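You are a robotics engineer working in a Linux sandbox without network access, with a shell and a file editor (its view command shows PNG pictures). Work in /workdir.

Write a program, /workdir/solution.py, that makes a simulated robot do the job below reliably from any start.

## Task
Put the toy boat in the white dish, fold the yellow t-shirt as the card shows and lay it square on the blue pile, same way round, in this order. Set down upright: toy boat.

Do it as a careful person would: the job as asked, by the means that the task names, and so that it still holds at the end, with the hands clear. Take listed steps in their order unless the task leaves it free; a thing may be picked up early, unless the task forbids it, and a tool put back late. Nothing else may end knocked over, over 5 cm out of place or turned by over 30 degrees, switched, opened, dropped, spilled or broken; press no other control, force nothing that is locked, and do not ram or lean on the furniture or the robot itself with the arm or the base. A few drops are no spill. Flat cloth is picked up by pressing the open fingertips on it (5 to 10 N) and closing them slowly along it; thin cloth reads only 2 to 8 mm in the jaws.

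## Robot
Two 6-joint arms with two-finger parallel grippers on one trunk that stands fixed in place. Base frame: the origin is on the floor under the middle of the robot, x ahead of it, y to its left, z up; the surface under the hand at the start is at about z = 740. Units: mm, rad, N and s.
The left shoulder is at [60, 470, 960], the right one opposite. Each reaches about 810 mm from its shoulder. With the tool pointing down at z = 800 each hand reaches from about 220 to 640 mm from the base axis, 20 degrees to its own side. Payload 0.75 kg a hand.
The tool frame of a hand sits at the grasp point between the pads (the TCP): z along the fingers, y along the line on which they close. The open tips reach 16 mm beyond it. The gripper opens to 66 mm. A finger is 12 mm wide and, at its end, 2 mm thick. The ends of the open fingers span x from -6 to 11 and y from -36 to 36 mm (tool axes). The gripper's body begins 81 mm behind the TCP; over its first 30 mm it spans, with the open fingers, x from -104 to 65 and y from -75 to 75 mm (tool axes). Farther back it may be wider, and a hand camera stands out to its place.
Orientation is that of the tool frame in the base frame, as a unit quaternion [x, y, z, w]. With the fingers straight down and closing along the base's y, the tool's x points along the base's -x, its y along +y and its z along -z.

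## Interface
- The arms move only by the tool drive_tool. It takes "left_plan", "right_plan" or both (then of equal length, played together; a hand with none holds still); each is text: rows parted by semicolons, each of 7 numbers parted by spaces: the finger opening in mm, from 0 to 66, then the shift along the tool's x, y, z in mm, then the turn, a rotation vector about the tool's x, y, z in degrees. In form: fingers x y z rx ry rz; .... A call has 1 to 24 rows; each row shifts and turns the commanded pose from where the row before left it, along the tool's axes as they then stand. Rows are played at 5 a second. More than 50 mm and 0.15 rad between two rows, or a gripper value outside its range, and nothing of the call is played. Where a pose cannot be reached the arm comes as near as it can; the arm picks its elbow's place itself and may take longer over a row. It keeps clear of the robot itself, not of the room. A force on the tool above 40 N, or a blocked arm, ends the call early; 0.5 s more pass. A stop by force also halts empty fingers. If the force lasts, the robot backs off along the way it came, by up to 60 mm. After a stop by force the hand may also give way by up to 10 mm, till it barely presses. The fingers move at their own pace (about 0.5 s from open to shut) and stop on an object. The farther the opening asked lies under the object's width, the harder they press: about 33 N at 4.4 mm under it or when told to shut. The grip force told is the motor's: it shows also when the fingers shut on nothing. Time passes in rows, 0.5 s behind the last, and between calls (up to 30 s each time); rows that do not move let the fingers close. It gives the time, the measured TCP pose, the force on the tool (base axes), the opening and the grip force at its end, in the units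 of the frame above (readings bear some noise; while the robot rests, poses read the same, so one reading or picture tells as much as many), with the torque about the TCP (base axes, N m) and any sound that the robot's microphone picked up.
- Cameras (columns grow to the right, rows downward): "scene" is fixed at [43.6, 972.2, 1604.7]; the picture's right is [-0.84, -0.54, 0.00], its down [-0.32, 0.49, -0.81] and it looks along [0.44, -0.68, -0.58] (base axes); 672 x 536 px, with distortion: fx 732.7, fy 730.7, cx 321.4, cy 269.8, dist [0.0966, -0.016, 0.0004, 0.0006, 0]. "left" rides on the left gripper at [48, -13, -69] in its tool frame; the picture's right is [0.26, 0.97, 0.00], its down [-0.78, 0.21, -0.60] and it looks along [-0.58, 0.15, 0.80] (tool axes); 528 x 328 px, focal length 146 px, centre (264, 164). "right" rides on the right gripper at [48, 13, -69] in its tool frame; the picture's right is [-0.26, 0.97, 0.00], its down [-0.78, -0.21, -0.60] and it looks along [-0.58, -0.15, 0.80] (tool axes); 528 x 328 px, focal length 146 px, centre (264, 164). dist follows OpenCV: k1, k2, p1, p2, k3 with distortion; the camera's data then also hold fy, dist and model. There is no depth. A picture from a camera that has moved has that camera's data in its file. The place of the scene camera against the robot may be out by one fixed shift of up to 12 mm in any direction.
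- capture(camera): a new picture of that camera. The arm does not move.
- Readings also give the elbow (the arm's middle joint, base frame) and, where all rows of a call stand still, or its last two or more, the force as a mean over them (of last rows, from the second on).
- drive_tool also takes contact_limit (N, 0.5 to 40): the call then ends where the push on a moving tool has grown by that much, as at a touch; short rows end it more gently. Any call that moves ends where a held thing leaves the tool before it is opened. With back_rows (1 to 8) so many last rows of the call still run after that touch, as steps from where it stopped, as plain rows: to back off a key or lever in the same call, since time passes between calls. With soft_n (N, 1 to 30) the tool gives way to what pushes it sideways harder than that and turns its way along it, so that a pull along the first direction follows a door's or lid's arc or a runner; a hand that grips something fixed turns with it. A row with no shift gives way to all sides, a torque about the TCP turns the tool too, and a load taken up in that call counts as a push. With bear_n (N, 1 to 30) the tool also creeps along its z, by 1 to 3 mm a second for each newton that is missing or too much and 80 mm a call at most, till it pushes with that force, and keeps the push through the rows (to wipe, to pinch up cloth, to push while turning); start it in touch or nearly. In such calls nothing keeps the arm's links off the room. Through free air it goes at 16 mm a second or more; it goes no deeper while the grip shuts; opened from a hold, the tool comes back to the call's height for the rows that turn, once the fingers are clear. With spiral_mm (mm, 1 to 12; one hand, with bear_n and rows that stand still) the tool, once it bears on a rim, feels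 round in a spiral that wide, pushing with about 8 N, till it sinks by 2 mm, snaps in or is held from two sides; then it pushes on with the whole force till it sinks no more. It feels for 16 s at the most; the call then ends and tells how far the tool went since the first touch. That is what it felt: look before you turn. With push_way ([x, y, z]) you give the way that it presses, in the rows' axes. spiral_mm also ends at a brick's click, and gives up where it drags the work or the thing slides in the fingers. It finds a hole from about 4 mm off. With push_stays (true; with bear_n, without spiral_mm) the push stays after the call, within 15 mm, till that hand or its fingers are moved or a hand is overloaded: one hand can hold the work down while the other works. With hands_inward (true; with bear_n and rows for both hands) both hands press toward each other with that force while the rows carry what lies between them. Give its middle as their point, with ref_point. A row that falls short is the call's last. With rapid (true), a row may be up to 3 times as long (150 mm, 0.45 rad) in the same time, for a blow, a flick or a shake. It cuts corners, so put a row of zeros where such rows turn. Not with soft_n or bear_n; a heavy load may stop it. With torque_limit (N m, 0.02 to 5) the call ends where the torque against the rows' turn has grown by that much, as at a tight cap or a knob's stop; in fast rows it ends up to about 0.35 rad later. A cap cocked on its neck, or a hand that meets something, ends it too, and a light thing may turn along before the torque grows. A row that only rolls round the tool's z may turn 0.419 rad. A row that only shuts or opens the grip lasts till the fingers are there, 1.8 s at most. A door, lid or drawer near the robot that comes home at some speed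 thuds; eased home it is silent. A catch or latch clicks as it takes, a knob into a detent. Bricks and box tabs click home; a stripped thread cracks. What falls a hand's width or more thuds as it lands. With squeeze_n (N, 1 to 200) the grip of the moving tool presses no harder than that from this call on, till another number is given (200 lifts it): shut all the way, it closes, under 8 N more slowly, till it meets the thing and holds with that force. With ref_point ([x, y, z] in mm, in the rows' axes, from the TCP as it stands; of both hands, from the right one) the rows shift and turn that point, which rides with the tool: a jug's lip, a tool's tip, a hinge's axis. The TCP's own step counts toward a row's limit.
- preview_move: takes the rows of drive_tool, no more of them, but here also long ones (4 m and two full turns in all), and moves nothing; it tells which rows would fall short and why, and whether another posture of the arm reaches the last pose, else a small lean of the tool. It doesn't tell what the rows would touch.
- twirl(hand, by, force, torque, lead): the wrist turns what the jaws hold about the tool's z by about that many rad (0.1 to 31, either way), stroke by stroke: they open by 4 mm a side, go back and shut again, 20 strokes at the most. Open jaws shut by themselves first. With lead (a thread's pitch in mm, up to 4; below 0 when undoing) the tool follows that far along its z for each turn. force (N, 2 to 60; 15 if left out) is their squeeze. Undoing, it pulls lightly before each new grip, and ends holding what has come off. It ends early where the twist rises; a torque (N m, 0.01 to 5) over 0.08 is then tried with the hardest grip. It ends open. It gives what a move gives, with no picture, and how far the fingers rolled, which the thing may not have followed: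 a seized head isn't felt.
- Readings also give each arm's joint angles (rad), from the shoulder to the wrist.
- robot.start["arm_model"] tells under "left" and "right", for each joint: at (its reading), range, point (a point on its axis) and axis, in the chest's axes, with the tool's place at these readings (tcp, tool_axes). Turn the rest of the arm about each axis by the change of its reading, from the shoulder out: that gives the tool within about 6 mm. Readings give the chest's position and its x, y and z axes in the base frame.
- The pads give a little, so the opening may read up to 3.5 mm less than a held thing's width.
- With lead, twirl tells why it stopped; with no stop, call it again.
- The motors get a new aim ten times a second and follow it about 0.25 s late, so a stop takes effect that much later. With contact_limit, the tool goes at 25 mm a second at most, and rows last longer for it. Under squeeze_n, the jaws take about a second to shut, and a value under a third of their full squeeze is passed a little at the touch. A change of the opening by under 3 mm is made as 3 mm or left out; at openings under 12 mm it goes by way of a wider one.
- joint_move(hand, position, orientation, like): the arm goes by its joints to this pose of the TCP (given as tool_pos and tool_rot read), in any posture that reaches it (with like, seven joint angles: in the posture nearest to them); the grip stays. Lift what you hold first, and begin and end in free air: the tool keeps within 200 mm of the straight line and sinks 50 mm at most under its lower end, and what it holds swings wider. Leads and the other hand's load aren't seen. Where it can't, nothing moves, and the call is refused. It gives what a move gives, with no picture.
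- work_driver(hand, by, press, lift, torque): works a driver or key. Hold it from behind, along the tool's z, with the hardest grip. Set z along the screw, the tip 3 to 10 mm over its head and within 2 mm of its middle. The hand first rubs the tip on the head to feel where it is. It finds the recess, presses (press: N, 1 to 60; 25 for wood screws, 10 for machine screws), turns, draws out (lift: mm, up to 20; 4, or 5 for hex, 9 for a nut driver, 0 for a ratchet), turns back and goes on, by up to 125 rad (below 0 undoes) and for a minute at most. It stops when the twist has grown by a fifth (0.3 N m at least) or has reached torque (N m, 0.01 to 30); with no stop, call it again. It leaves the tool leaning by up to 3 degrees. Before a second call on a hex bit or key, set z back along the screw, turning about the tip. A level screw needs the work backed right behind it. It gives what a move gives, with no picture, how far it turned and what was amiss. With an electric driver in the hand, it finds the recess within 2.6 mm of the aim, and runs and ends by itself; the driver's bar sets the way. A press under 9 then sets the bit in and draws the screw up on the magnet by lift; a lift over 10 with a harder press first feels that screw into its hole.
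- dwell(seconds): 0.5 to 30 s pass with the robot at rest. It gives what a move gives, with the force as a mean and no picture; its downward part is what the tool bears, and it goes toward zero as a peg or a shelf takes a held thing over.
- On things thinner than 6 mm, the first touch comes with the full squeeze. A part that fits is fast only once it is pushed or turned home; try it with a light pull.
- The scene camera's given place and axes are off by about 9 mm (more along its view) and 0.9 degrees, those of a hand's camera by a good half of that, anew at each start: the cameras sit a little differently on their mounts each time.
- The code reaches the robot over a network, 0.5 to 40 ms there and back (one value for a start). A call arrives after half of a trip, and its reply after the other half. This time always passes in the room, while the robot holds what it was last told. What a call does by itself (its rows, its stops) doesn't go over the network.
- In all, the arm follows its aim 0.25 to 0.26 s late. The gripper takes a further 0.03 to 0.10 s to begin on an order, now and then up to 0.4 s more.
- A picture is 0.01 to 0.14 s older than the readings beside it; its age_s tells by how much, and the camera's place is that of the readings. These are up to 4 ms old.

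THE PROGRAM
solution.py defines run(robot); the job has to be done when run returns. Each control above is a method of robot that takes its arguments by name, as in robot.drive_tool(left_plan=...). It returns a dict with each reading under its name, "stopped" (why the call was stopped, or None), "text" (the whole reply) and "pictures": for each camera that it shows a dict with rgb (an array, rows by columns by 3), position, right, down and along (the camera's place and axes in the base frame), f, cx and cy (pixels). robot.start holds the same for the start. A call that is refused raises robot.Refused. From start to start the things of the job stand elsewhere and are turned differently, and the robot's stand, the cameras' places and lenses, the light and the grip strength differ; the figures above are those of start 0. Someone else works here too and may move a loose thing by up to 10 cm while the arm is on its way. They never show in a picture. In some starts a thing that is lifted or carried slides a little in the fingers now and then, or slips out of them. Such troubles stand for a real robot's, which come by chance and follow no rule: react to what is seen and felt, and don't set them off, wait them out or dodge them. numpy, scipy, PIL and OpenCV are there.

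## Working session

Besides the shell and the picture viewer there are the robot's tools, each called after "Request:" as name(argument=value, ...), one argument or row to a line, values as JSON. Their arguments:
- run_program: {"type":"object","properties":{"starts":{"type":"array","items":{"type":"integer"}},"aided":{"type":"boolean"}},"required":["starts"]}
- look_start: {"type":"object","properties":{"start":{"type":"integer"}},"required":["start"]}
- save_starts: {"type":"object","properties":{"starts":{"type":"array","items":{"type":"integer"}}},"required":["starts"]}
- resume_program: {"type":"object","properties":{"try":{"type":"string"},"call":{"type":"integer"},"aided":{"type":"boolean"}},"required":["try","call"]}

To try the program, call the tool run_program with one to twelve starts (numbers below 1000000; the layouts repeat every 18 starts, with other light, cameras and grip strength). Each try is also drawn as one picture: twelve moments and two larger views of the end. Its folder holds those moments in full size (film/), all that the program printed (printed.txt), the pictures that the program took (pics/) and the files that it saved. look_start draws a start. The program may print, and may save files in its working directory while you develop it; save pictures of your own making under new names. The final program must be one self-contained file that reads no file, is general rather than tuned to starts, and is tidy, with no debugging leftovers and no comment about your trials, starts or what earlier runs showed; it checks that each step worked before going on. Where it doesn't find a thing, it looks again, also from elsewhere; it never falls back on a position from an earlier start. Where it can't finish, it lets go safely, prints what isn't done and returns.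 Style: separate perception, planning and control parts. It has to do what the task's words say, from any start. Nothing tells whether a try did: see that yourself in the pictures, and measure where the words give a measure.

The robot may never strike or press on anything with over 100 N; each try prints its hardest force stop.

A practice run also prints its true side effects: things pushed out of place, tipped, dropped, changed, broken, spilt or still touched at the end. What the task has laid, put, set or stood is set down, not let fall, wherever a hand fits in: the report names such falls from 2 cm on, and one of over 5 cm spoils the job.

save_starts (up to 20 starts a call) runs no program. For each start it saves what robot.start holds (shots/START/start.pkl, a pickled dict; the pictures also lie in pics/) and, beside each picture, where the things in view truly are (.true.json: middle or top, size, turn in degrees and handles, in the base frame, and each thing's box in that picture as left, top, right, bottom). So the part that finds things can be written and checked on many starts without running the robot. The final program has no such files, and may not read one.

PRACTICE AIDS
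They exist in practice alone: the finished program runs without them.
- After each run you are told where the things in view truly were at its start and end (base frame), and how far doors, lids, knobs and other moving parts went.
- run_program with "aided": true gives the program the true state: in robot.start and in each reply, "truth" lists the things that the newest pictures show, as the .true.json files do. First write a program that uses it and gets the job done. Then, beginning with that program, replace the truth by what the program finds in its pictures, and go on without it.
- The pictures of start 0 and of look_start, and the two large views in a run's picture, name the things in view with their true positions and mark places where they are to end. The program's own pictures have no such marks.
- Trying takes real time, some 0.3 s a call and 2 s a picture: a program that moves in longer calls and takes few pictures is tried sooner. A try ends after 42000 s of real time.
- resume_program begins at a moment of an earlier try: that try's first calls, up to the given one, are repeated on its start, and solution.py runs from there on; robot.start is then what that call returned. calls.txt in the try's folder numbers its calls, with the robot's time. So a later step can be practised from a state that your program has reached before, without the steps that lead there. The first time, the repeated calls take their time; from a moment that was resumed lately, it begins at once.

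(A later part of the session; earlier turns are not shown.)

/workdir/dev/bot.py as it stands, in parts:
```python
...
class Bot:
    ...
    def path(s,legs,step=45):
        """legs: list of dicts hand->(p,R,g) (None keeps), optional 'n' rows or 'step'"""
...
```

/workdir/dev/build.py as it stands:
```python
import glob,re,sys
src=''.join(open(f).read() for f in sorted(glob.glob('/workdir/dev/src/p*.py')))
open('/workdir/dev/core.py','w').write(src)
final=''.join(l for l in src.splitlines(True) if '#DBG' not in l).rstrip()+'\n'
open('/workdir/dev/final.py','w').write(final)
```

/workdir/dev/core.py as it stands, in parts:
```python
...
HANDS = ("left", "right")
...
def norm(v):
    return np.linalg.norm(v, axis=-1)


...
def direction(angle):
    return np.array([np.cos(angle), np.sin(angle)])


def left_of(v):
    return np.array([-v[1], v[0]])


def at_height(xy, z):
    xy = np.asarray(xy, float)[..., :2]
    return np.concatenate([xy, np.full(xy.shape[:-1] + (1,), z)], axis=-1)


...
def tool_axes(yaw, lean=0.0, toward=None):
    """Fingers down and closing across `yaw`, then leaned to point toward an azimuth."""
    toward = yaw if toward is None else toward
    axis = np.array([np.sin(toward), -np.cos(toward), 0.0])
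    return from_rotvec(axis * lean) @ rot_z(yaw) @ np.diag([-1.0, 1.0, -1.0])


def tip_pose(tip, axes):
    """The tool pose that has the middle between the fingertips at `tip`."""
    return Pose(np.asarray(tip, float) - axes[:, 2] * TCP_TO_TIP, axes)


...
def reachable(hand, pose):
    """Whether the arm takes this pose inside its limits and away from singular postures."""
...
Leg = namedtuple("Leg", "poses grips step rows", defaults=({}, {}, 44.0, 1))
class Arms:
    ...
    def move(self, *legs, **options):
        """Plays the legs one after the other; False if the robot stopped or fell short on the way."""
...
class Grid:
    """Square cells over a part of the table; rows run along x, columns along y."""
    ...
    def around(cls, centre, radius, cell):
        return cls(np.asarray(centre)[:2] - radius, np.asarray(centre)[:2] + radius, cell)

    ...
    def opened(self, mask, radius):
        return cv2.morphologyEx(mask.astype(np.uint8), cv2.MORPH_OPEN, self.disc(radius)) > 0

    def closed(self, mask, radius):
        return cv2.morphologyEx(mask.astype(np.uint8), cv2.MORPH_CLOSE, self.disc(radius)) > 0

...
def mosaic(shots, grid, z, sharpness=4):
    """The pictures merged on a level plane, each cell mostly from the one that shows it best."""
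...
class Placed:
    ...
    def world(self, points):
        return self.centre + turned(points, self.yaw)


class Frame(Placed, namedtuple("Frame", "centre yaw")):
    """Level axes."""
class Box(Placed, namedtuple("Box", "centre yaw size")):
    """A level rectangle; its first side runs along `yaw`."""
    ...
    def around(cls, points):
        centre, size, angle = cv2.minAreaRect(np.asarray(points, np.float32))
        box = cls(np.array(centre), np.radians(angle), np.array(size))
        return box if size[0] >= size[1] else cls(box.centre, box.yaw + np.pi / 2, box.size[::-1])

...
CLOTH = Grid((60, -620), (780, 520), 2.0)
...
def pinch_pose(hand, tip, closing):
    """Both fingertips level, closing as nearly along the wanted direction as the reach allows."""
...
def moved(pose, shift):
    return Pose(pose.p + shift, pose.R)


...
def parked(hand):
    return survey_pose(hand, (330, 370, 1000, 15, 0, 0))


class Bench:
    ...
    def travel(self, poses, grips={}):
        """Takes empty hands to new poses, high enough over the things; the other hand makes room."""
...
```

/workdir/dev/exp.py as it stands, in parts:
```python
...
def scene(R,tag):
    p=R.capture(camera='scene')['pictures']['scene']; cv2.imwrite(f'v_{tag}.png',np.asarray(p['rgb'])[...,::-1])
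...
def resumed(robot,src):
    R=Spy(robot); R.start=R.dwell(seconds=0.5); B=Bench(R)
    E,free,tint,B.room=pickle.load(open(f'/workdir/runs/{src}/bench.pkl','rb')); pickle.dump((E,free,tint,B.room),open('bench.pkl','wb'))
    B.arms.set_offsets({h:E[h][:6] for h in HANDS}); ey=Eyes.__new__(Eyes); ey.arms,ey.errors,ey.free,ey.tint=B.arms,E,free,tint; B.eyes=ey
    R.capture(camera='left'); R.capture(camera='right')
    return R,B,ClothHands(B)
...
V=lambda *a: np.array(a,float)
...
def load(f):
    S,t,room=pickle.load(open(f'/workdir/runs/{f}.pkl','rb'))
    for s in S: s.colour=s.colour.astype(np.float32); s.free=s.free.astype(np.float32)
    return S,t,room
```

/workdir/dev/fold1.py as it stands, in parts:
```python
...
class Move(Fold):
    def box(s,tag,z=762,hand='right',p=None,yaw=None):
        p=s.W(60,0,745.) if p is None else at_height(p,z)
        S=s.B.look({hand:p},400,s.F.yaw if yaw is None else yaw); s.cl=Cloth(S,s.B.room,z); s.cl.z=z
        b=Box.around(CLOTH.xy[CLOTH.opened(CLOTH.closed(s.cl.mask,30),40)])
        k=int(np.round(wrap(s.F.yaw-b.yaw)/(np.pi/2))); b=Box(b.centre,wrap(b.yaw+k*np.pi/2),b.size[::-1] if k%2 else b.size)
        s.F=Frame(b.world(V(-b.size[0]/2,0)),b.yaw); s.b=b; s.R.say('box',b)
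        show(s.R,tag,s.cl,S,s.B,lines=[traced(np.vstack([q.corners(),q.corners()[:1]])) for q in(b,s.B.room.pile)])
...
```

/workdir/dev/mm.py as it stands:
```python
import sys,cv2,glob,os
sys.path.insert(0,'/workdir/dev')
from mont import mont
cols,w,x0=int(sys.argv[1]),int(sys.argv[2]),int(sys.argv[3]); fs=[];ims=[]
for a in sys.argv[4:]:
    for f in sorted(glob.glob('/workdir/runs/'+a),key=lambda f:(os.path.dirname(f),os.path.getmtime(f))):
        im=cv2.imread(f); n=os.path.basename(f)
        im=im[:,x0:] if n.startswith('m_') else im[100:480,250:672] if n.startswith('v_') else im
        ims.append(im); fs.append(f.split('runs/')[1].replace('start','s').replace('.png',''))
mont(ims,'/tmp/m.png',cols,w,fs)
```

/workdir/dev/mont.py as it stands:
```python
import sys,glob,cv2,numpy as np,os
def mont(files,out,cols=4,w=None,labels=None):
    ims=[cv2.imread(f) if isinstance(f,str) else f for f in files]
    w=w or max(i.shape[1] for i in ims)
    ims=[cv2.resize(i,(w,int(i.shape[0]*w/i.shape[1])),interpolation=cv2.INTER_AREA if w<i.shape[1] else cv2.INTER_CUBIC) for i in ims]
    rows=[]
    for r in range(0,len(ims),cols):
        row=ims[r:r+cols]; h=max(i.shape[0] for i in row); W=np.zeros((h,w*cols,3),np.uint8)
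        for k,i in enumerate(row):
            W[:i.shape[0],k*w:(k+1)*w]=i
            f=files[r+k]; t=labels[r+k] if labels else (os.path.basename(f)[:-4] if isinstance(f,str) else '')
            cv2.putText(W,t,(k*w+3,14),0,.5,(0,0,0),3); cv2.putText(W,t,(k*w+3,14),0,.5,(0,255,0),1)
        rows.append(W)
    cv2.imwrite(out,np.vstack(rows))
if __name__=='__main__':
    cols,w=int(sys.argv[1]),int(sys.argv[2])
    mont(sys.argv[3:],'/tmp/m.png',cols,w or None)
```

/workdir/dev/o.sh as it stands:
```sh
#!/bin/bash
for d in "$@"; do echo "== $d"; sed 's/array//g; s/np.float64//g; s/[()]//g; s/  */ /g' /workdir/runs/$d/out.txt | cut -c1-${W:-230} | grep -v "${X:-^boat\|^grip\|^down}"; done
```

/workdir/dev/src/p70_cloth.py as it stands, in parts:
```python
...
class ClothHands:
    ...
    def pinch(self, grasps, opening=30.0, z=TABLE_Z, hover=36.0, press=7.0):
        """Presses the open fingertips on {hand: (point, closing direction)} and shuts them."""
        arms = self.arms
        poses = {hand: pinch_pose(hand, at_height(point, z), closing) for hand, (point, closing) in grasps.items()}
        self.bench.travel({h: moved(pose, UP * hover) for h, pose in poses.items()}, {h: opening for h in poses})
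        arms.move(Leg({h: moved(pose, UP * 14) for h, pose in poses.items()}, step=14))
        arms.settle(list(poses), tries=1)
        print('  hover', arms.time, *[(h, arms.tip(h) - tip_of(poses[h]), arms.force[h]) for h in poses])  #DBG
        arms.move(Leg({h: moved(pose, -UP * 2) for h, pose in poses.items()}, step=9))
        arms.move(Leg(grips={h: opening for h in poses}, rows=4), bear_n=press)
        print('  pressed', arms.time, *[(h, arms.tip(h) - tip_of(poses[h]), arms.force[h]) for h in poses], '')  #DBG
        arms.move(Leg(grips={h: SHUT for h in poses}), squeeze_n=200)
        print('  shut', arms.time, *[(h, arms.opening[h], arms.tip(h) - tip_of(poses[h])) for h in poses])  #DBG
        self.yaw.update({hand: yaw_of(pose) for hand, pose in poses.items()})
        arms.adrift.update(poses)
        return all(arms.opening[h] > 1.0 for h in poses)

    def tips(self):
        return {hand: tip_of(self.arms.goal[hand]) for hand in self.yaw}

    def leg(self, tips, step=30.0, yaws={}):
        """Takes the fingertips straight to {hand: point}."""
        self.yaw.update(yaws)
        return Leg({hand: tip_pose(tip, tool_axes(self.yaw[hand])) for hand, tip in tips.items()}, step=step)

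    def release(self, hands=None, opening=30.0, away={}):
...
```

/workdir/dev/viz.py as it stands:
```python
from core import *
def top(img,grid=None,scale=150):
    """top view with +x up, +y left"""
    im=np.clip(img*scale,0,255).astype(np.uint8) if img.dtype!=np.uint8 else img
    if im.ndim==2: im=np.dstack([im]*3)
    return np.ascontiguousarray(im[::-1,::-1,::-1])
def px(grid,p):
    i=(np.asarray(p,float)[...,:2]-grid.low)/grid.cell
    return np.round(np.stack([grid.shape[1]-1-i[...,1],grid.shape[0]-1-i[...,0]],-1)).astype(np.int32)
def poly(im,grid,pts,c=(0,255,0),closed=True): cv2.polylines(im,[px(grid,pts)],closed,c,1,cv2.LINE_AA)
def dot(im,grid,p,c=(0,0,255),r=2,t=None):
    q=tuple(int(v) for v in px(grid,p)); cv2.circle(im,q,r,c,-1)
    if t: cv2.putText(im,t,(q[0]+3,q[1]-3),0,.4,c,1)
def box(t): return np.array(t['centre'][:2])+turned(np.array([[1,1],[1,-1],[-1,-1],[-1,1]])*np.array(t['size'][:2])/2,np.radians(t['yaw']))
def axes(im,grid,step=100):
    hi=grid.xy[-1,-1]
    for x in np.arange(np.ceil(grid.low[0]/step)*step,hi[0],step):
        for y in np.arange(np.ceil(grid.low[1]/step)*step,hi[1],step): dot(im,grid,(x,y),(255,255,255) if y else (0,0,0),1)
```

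```bash
cd /workdir; X='hover\|pressed' dev/o.sh 018_start6; python3 dev/mm.py 4 420 0 '018_start6/m_*.png' '018_start6/v_*.png'
```

```text
== 018_start6
[7 t=314.6 r=6] box Boxcentre=[ 341., -234.], yaw=0.7853981633974483, size=[157. , 185.3]
[7 t=314.6 r=6] h [[233.0, -255.0, 742.0], [346.0, -300.0, 781.0], [375.0, -249.0, 759.0], [364.0, -208.0, 769.0]] [274.0, -262.0, 742.0] 798.0
 shut 322.9 'right', 10.8, [0.9, 1.6, 8.8]
[19 t=334.3 r=270] box Boxcentre=[ 374.2, -155.8], yaw=0.6747409572064842, size=[189.9, 178. ]
[19 t=334.3 r=270] d [[263.0, -185.0, 742.0], [366.0, -220.0, 779.0], [398.0, -183.0, 757.0], [393.0, -136.0, 759.0]] [296.0, -189.0, 742.0] 797.0
 shut 344.6 'left', 7.6, [-2. , -8.9, 10.3]
[32 t=356.5 r=559] laid [283.5 205.3 800.5] 7.2
[38 t=361.7 r=591] box Boxcentre=[384.4, 203.3], yaw=0.413689218593861, size=[175. , 216.6]
[38 t=361.7 r=591] pile [[442.0, 300.0, 789.0], [430.0, 126.0, 788.0], [475.0, 167.0, 744.0], [327.0, 193.0, 792.0]] [436.0, 246.0, 798.0] 829.0
```

View /tmp/m.png

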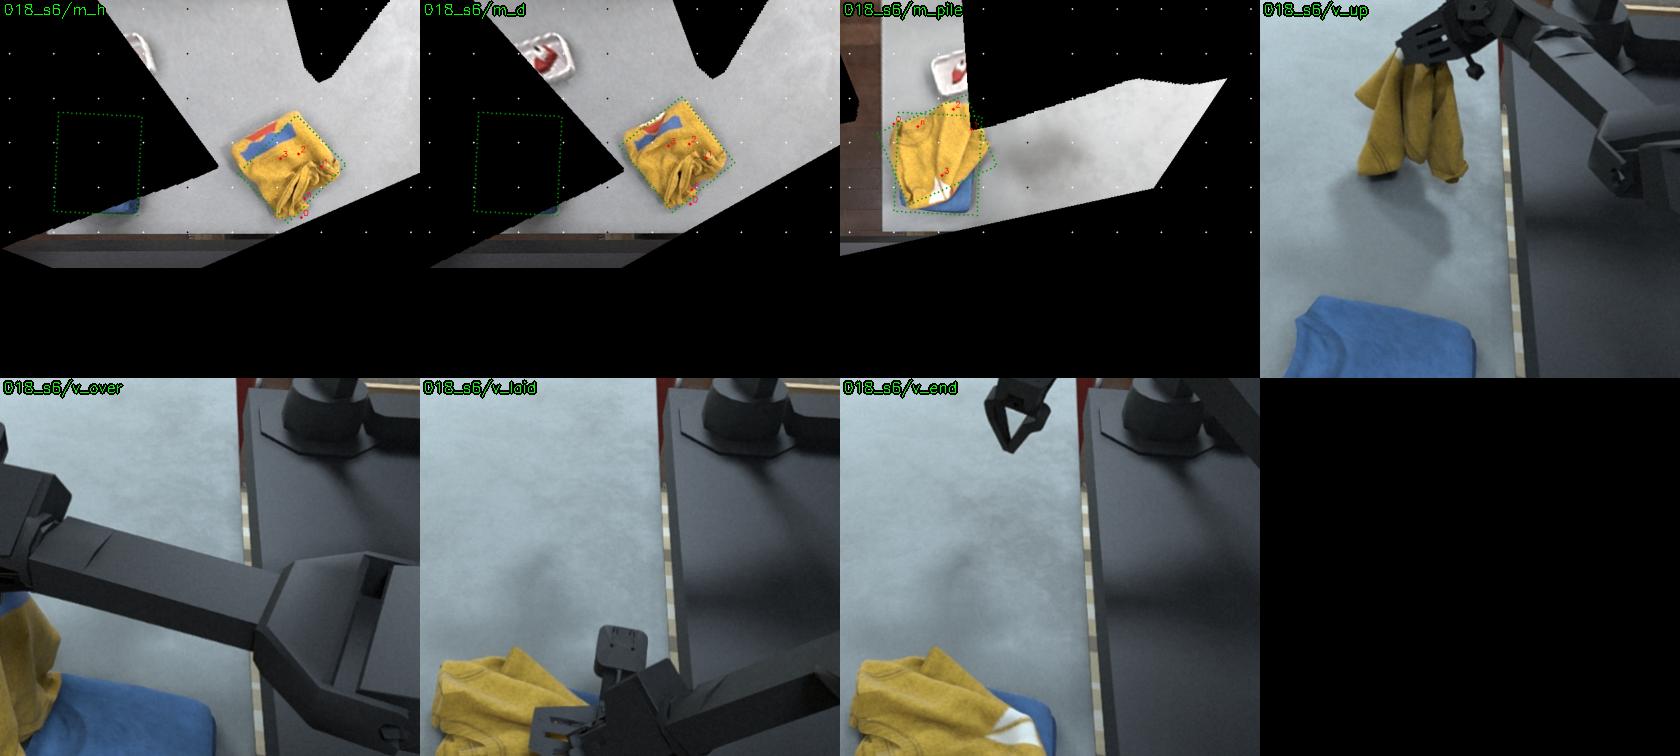

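```bash
cd /workdir; python3 - <<'E'
p='dev/src/p70_cloth.py'; s=open(p).read()
s=s.replace('''poses = {hand: pinch_pose(hand, at_height(point, z), closing) for hand, (point, closing) in grasps.items()}''',
'''poses = {hand: g if isinstance(g, Pose) else pinch_pose(hand, at_height(g[0], z), g[1]) for hand, g in grasps.items()}''')
open(p,'w').write(s)
p='dev/fold1.py'; s=open(p).read()
s=s.replace("b=Box.around(CLOTH.xy[CLOTH.opened(CLOTH.closed(s.cl.mask,30),40)])","b=Box.around(CLOTH.xy[CLOTH.opened(CLOTH.closed(CLOTH.opened(s.cl.yellow,3)&(norm(CLOTH.xy-p[:2])<260),40),40)])")
s+='''
    def pair(s,mid,yaw,w,z,lean=0.35):
        out={}
        for h,k in(('left',1),('right',-1)):
            tip=at_height(mid+k*w*left_of(direction(yaw)),z); y=yaw-k*np.pi/2
            for l in np.arange(lean,1.0,0.02):
                q=tip_pose(tip,tool_axes(y,l))
                if reachable(h,q): break
            else: q=tip_pose(tip,tool_axes(y,lean))
            out[h]=q
        return out
    def flip2(s,off=0,start=25):
        C,A,b,P=s.C,s.A,s.b,s.B.room.pile; L=b.size[0]+5; w=b.size[1]/2-16; top=782
        U=lambda u:b.world(V(u,0)); e=b.size[0]/2-14
        C.pinch(s.pair(U(e),b.yaw,w,740),opening=50); w+=5
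        G=lambda u:P.world(V(u,-off)); end=-b.size[0]/2+14+6
        A.move(Leg(s.pair(U(e-10),b.yaw,w,790),step=17),Leg(s.pair(U(0),b.yaw,w,740+L-20),step=25),Leg(s.pair(U(-30),b.yaw,w,top+L+30),step=20))
        scene(s.R,'up')
        A.move(Leg(s.pair(G(end+L+start),P.yaw,w,top+L+30),step=30),Leg(rows=2)); scene(s.R,'over')
        A.move(Leg(s.pair(G(end+L+start-8),P.yaw,w,top+L-10),step=14),Leg(s.pair(G(end+L*0.55),P.yaw,w,top+L*0.66),step=20),Leg(s.pair(G(end+25),P.yaw,w,top+50),step=20),Leg(s.pair(G(end),P.yaw,w,top+14),step=14))
        s.R.say('laid',A.tip('left'),A.tip('right'),A.opening)
        C.release(opening=50,away={h:at_height(direction(P.yaw)*-6,0) for h in HANDS})
        s.F=Frame(P.centre,P.yaw); s.box('pile',795,'left',G(-45),P.yaw); scene(s.R,'flipped')
    def slide(s):
        C,b,P=s.C,s.b,s.B.room.pile; d=P.centre+V(6,0)-b.centre
        C.pinch({'left':(b.world(V(0,b.size[1]/2-18)),b.yaw+np.pi/2)},opening=50,z=784)
        t=C.tips()['left']; s.A.move(C.leg({'left':t+V(0,0,12)},10),C.leg({'left':t+V(*d,12)},14)); C.release(opening=44)
        s.box('slid',795,'left',P.centre-V(45,0),P.yaw); s.B.travel({'left':moved(parked('left'),V(0,-300,150))}); scene(s.R,'end')
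'''
open(p,'w').write(s)
E
python3 dev/build.py
cat > solution.py <<'E'
import sys; sys.path.insert(0,'/workdir/dev')
from fold1 import *
def run(robot):
    R,B,C=resumed(robot,'006_start6')
    f=Move(R,B,C,Frame(V(273,-270),np.radians(39)))
    try:
        f.b=Box(V(352,-226),0.675,V(194,178)); f.flip2(60); f.slide()
    except Exception: traceback.print_exc(file=sys.stdout)
E
```

```text
(no output)
```

Request:
resume_program(
  try="016_start6",
  call=229,
  aided=true,
)

```text
start 6: the program ran to its end; ended at 365 s after 40 calls; force stops 0; side effects: tee pile was pushed out of place; tee pile is still touched; picture: runs/019_start6/film.png
truly, at the start (base frame, mm): toy boat middle [507.0, -210.0, 757.0], turned 146.0 degrees; white dish top [580.0, 152.0, 745.0], turned -73.0 degrees; yellow t-shirt middle [397.0, -60.0, 768.0], its own corners (two of the hem, then the upper outer ends) [[341.0, -26.0, 742.0], [346.0, -118.0, 742.0], [369.0, -152.0, 741.0], [376.0, 31.0, 741.0]], the middle of its top edge [489.0, -105.0, 742.0], 20% lying open; folded blue t-shirt middle [350.0, 206.0, 771.0], turned -94.0 degrees; folded blue t-shirt middle [348.0, 194.0, 750.0], turned -96.0 degrees
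truly, at the end (base frame, mm): toy boat middle [583.0, 150.0, 762.0], turned 150.0 degrees; white dish top [581.0, 152.0, 745.0], turned -72.0 degrees; yellow t-shirt middle [388.0, 166.0, 774.0], its own corners (two of the hem, then the upper outer ends) [[425.0, 183.0, 742.0], [392.0, 129.0, 741.0], [361.0, 164.0, 764.0], [515.0, 216.0, 741.0]], the middle of its top edge [450.0, 152.0, 742.0], 25% lying open; folded blue t-shirt middle [299.0, 253.0, 771.0], turned -74.0 degrees; folded blue t-shirt middle [303.0, 250.0, 750.0], turned -77.0 degrees
```

```bash
cd /workdir; X='hover' dev/o.sh 019_start6; python3 dev/mm.py 3 560 0 '019_start6/m_*.png' '019_start6/v_*.png'
```

```text
== 019_start6
 pressed 322.3 'left', [-0.3, -3.5, 3.3], [-7.8, 17.2, 10.1] 'right', [2.1, 2.7, 6.1], [-7.3, -1.7, 11. ] 
 shut 327.8 'left', 0.0, [11.1, 0.6, 3.1] 'right', 7.4, [4.9, 2.7, 6.4]
[18 t=340.2 r=286] laid [286.4 221.3 797.7] [276.4 69.2 802.4] {'left': 0.0, 'right': 6.8}
[25 t=347.2 r=309] box Boxcentre=[403., 83.], yaw=-0.7853981633974483, size=[116., 181.]
[25 t=347.2 r=309] pile [[418.0, 83.0, 743.0], [366.0, 56.0, 741.0], [350.0, 98.0, 762.0], [535.0, 78.0, 741.0]] [430.0, 52.0, 742.0] 820.0
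 pressed 354.0 'left', [-0.1, -1.2, 2.5], [-6.5, 5.3, 10.4] 
 shut 355.8 'left', 6.8, [ 1.5, -3.8, 2.5]
[38 t=363.7 r=483] box Boxcentre=[416.1, 171.6], yaw=-0.31561561500108937, size=[159.2, 188.5]
[38 t=363.7 r=483] slid [[425.0, 183.0, 742.0], [392.0, 129.0, 741.0], [361.0, 164.0, 764.0], [515.0, 216.0, 741.0]] [450.0, 152.0, 742.0] 816.0
```

View /tmp/m.png

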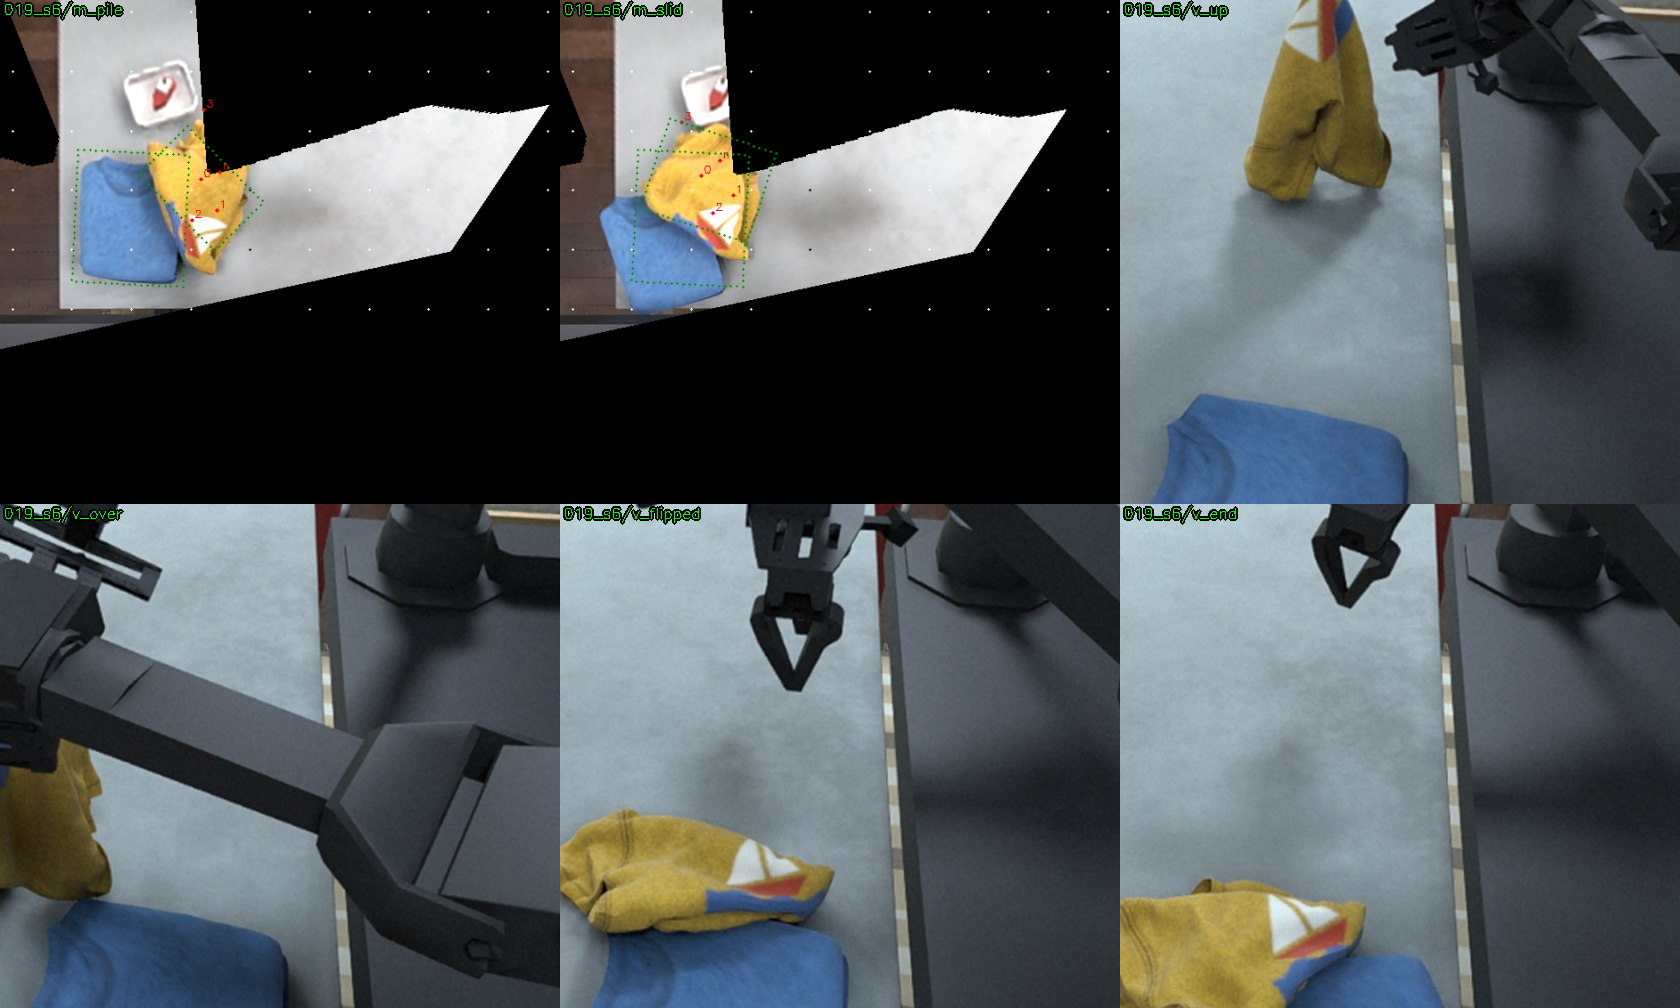

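```bash
cd /workdir; python3 - <<'E'
import json
for l in open('runs/019_start6/calls.log'):
    c=json.loads(l); r=c['r']
    if 7<=c['n']<=12 or 28<=c['n']<=35:
        print(c['n'],c['name'],r.get('time_s'),r.get('left_tool_pos'),r.get('left_wrist_force'),r.get('left_opening'),r.get('left_grasp_force'),{k:(v[:70] if isinstance(v,str) else v) for k,v in c['kw'].items() if k!='right_plan' and k!='orientation'})
E
cd dev; python3 - <<'E'
from exp import *
S,t,room=load('016_start6/s_h'); F=Frame(V(352,-226),0.675)
G=Grid((-150,-150),(150,150),0.5); L=Grid((-150,-150),(150,150),0.5); G.xy=F.world(G.xy)
m,q=mosaic(S,G,762); im=top(m,scale=170); axes(im,L,50)
for v in(73,-73):
    for u in(58,108): dot(im,L,(u,v),r=4)
cv2.imwrite('/tmp/m.png',im)
E
```

```text
7 joint_move 315.6 [323.0, 377.6, 990.7] [-1.5, 1.8, 1.5] 65.6 0.1 {'hand': 'right', 'position': [335.1, -224.5, 1069.7000000000003]}
8 drive_tool 318.4 [358.0, -102.1, 775.4] [-6.7, 15.1, 2.5] 49.6 0.1 {'left_plan': '66.0 -14.31 -34.33 12.80 0.500 -2.368 2.824;66.0 -15.37 -33.69 13.65 0', 'rapid': True}
9 drive_tool 319.3 [357.6, -101.7, 755.2] [-6.3, 14.2, 6.2] 49.6 0.1 {'left_plan': '50.0 4.76 -0.72 9.89 0.033 0.000 0.038;50.0 4.76 -0.71 9.90 0.030 0.00'}
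10 drive_tool 320.0 [358.6, -106.8, 757.9] [-5.4, 9.1, 0.3] 49.6 0.1 {'left_plan': '50.0 -11.00 -0.39 -7.02 0.454 -1.734 -0.219'}
11 drive_tool 321.0 [360.0, -110.3, 755.1] [-7.1, 14.5, 8.9] 49.6 0.1 {'left_plan': '50.0 3.58 -0.46 7.15 0.022 0.001 0.023;50.0 3.59 -0.46 7.15 0.021 0.00'}
12 drive_tool 322.3 [360.5, -111.5, 755.2] [-7.8, 17.2, 10.1] 49.6 0.1 {'left_plan': '50.0 0.00 -0.00 0.00 0.000 0.000 0.000;50.0 0.00 -0.00 0.00 0.000 0.00', 'bear_n': 7.0}
28 drive_tool 351.1 [445.7, 140.9, 807.2] [-2.0, 1.3, 3.4] 49.6 0.0 {'left_plan': '50.0 -0.41 -0.55 10.97 0.025 -0.004 0.067;50.0 -0.41 -0.55 10.98 0.027'}
29 drive_tool 351.8 [446.2, 140.6, 807.9] [-6.4, 5.2, 0.6] 49.6 0.0 {'left_plan': '50.0 -3.35 1.67 -6.72 0.053 -0.907 0.004'}
30 drive_tool 352.7 [448.7, 138.1, 802.7] [-6.4, 4.4, 8.7] 49.6 0.1 {'left_plan': '50.0 -0.28 -0.37 8.00 0.018 -0.003 0.043;50.0 -0.29 -0.38 8.00 0.019 -'}
31 drive_tool 354.0 [449.0, 137.8, 802.3] [-6.5, 5.3, 10.4] 49.6 0.4 {'left_plan': '50.0 0.00 0.00 0.00 0.000 -0.000 0.000;50.0 0.00 0.00 0.00 0.000 -0.00', 'bear_n': 7.0}
32 drive_tool 355.8 [450.5, 135.3, 802.2] [-7.9, 5.6, 8.0] 6.8 19.4 {'left_plan': '0.0 0.00 0.00 0.00 0.000 -0.000 0.000', 'squeeze_n': 200}
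33 drive_tool 358.7 [405.7, 254.2, 804.4] [8.0, -6.2, -1.0] 6.8 18.7 {'left_plan': '0.0 0.22 0.28 -6.00 -0.014 0.002 -0.031;0.0 0.21 0.28 -6.00 -0.014 0.0'}
34 drive_tool 360.5 [402.3, 260.4, 859.1] [-1.0, -0.7, -4.7] 43.6 0.0 {'left_plan': '44.0 0.00 -0.00 -0.00 0.000 -0.000 0.000;44.0 0.00 -0.00 -0.00 0.000 -'}
35 drive_tool 361.2 [402.6, 260.9, 877.8] [0.2, -0.1, -5.5] 43.6 0.1 {'left_plan': '44.0 0.87 0.85 -20.02 -0.067 0.020 -0.136'}
```

View /tmp/m.png

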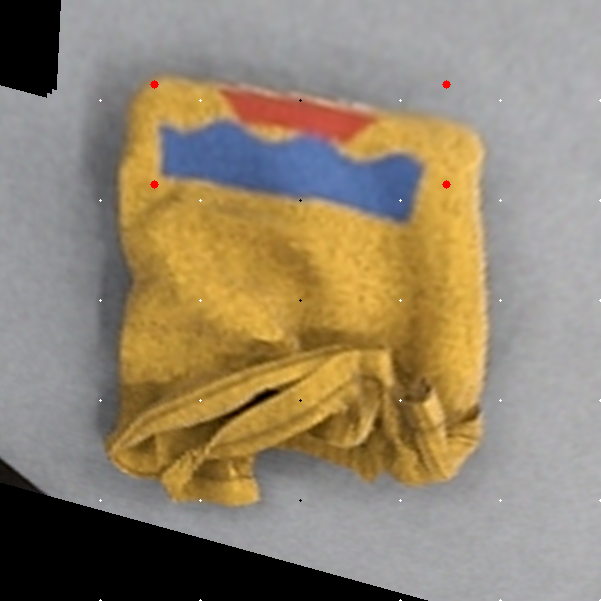

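```bash
cd /workdir; ls; ls dev dev/src; wc -l dev/src/*.py; cat solution.py
```

```text
dev
pics
runs
shots
solution.py
start0
dev:
__pycache__
bot.py
build.py
core.py
exp.py
final.py
fitm.py
fold1.py
fric.py
fric2.py
harness.py
kin.py
lay1.py
mm.py
mont.py
o.sh
rooms.pkl
rooms.py
sfm.py
src
t1.py
t2.py
t3.py
t4.py
tcal.py
tmos.py
viz.py

dev/src:
p00_head.py
p10_kin.py
p20_control.py
p30_calib.py
p40_see.py
p45_find.py
p47_shirt.py
p50_plan.py
p60_job.py
p70_cloth.py
   28 dev/src/p00_head.py
  169 dev/src/p10_kin.py
  144 dev/src/p20_control.py
  118 dev/src/p30_calib.py
  119 dev/src/p40_see.py
  164 dev/src/p45_find.py
   65 dev/src/p47_shirt.py
  146 dev/src/p50_plan.py
  134 dev/src/p60_job.py
   45 dev/src/p70_cloth.py
 1132 total
import sys; sys.path.insert(0,'/workdir/dev')
from fold1 import *
def run(robot):
    R,B,C=resumed(robot,'006_start6')
    f=Move(R,B,C,Frame(V(273,-270),np.radians(39)))
    try:
        f.b=Box(V(352,-226),0.675,V(194,178)); f.flip2(60); f.slide()
    except Exception: traceback.print_exc(file=sys.stdout)
```

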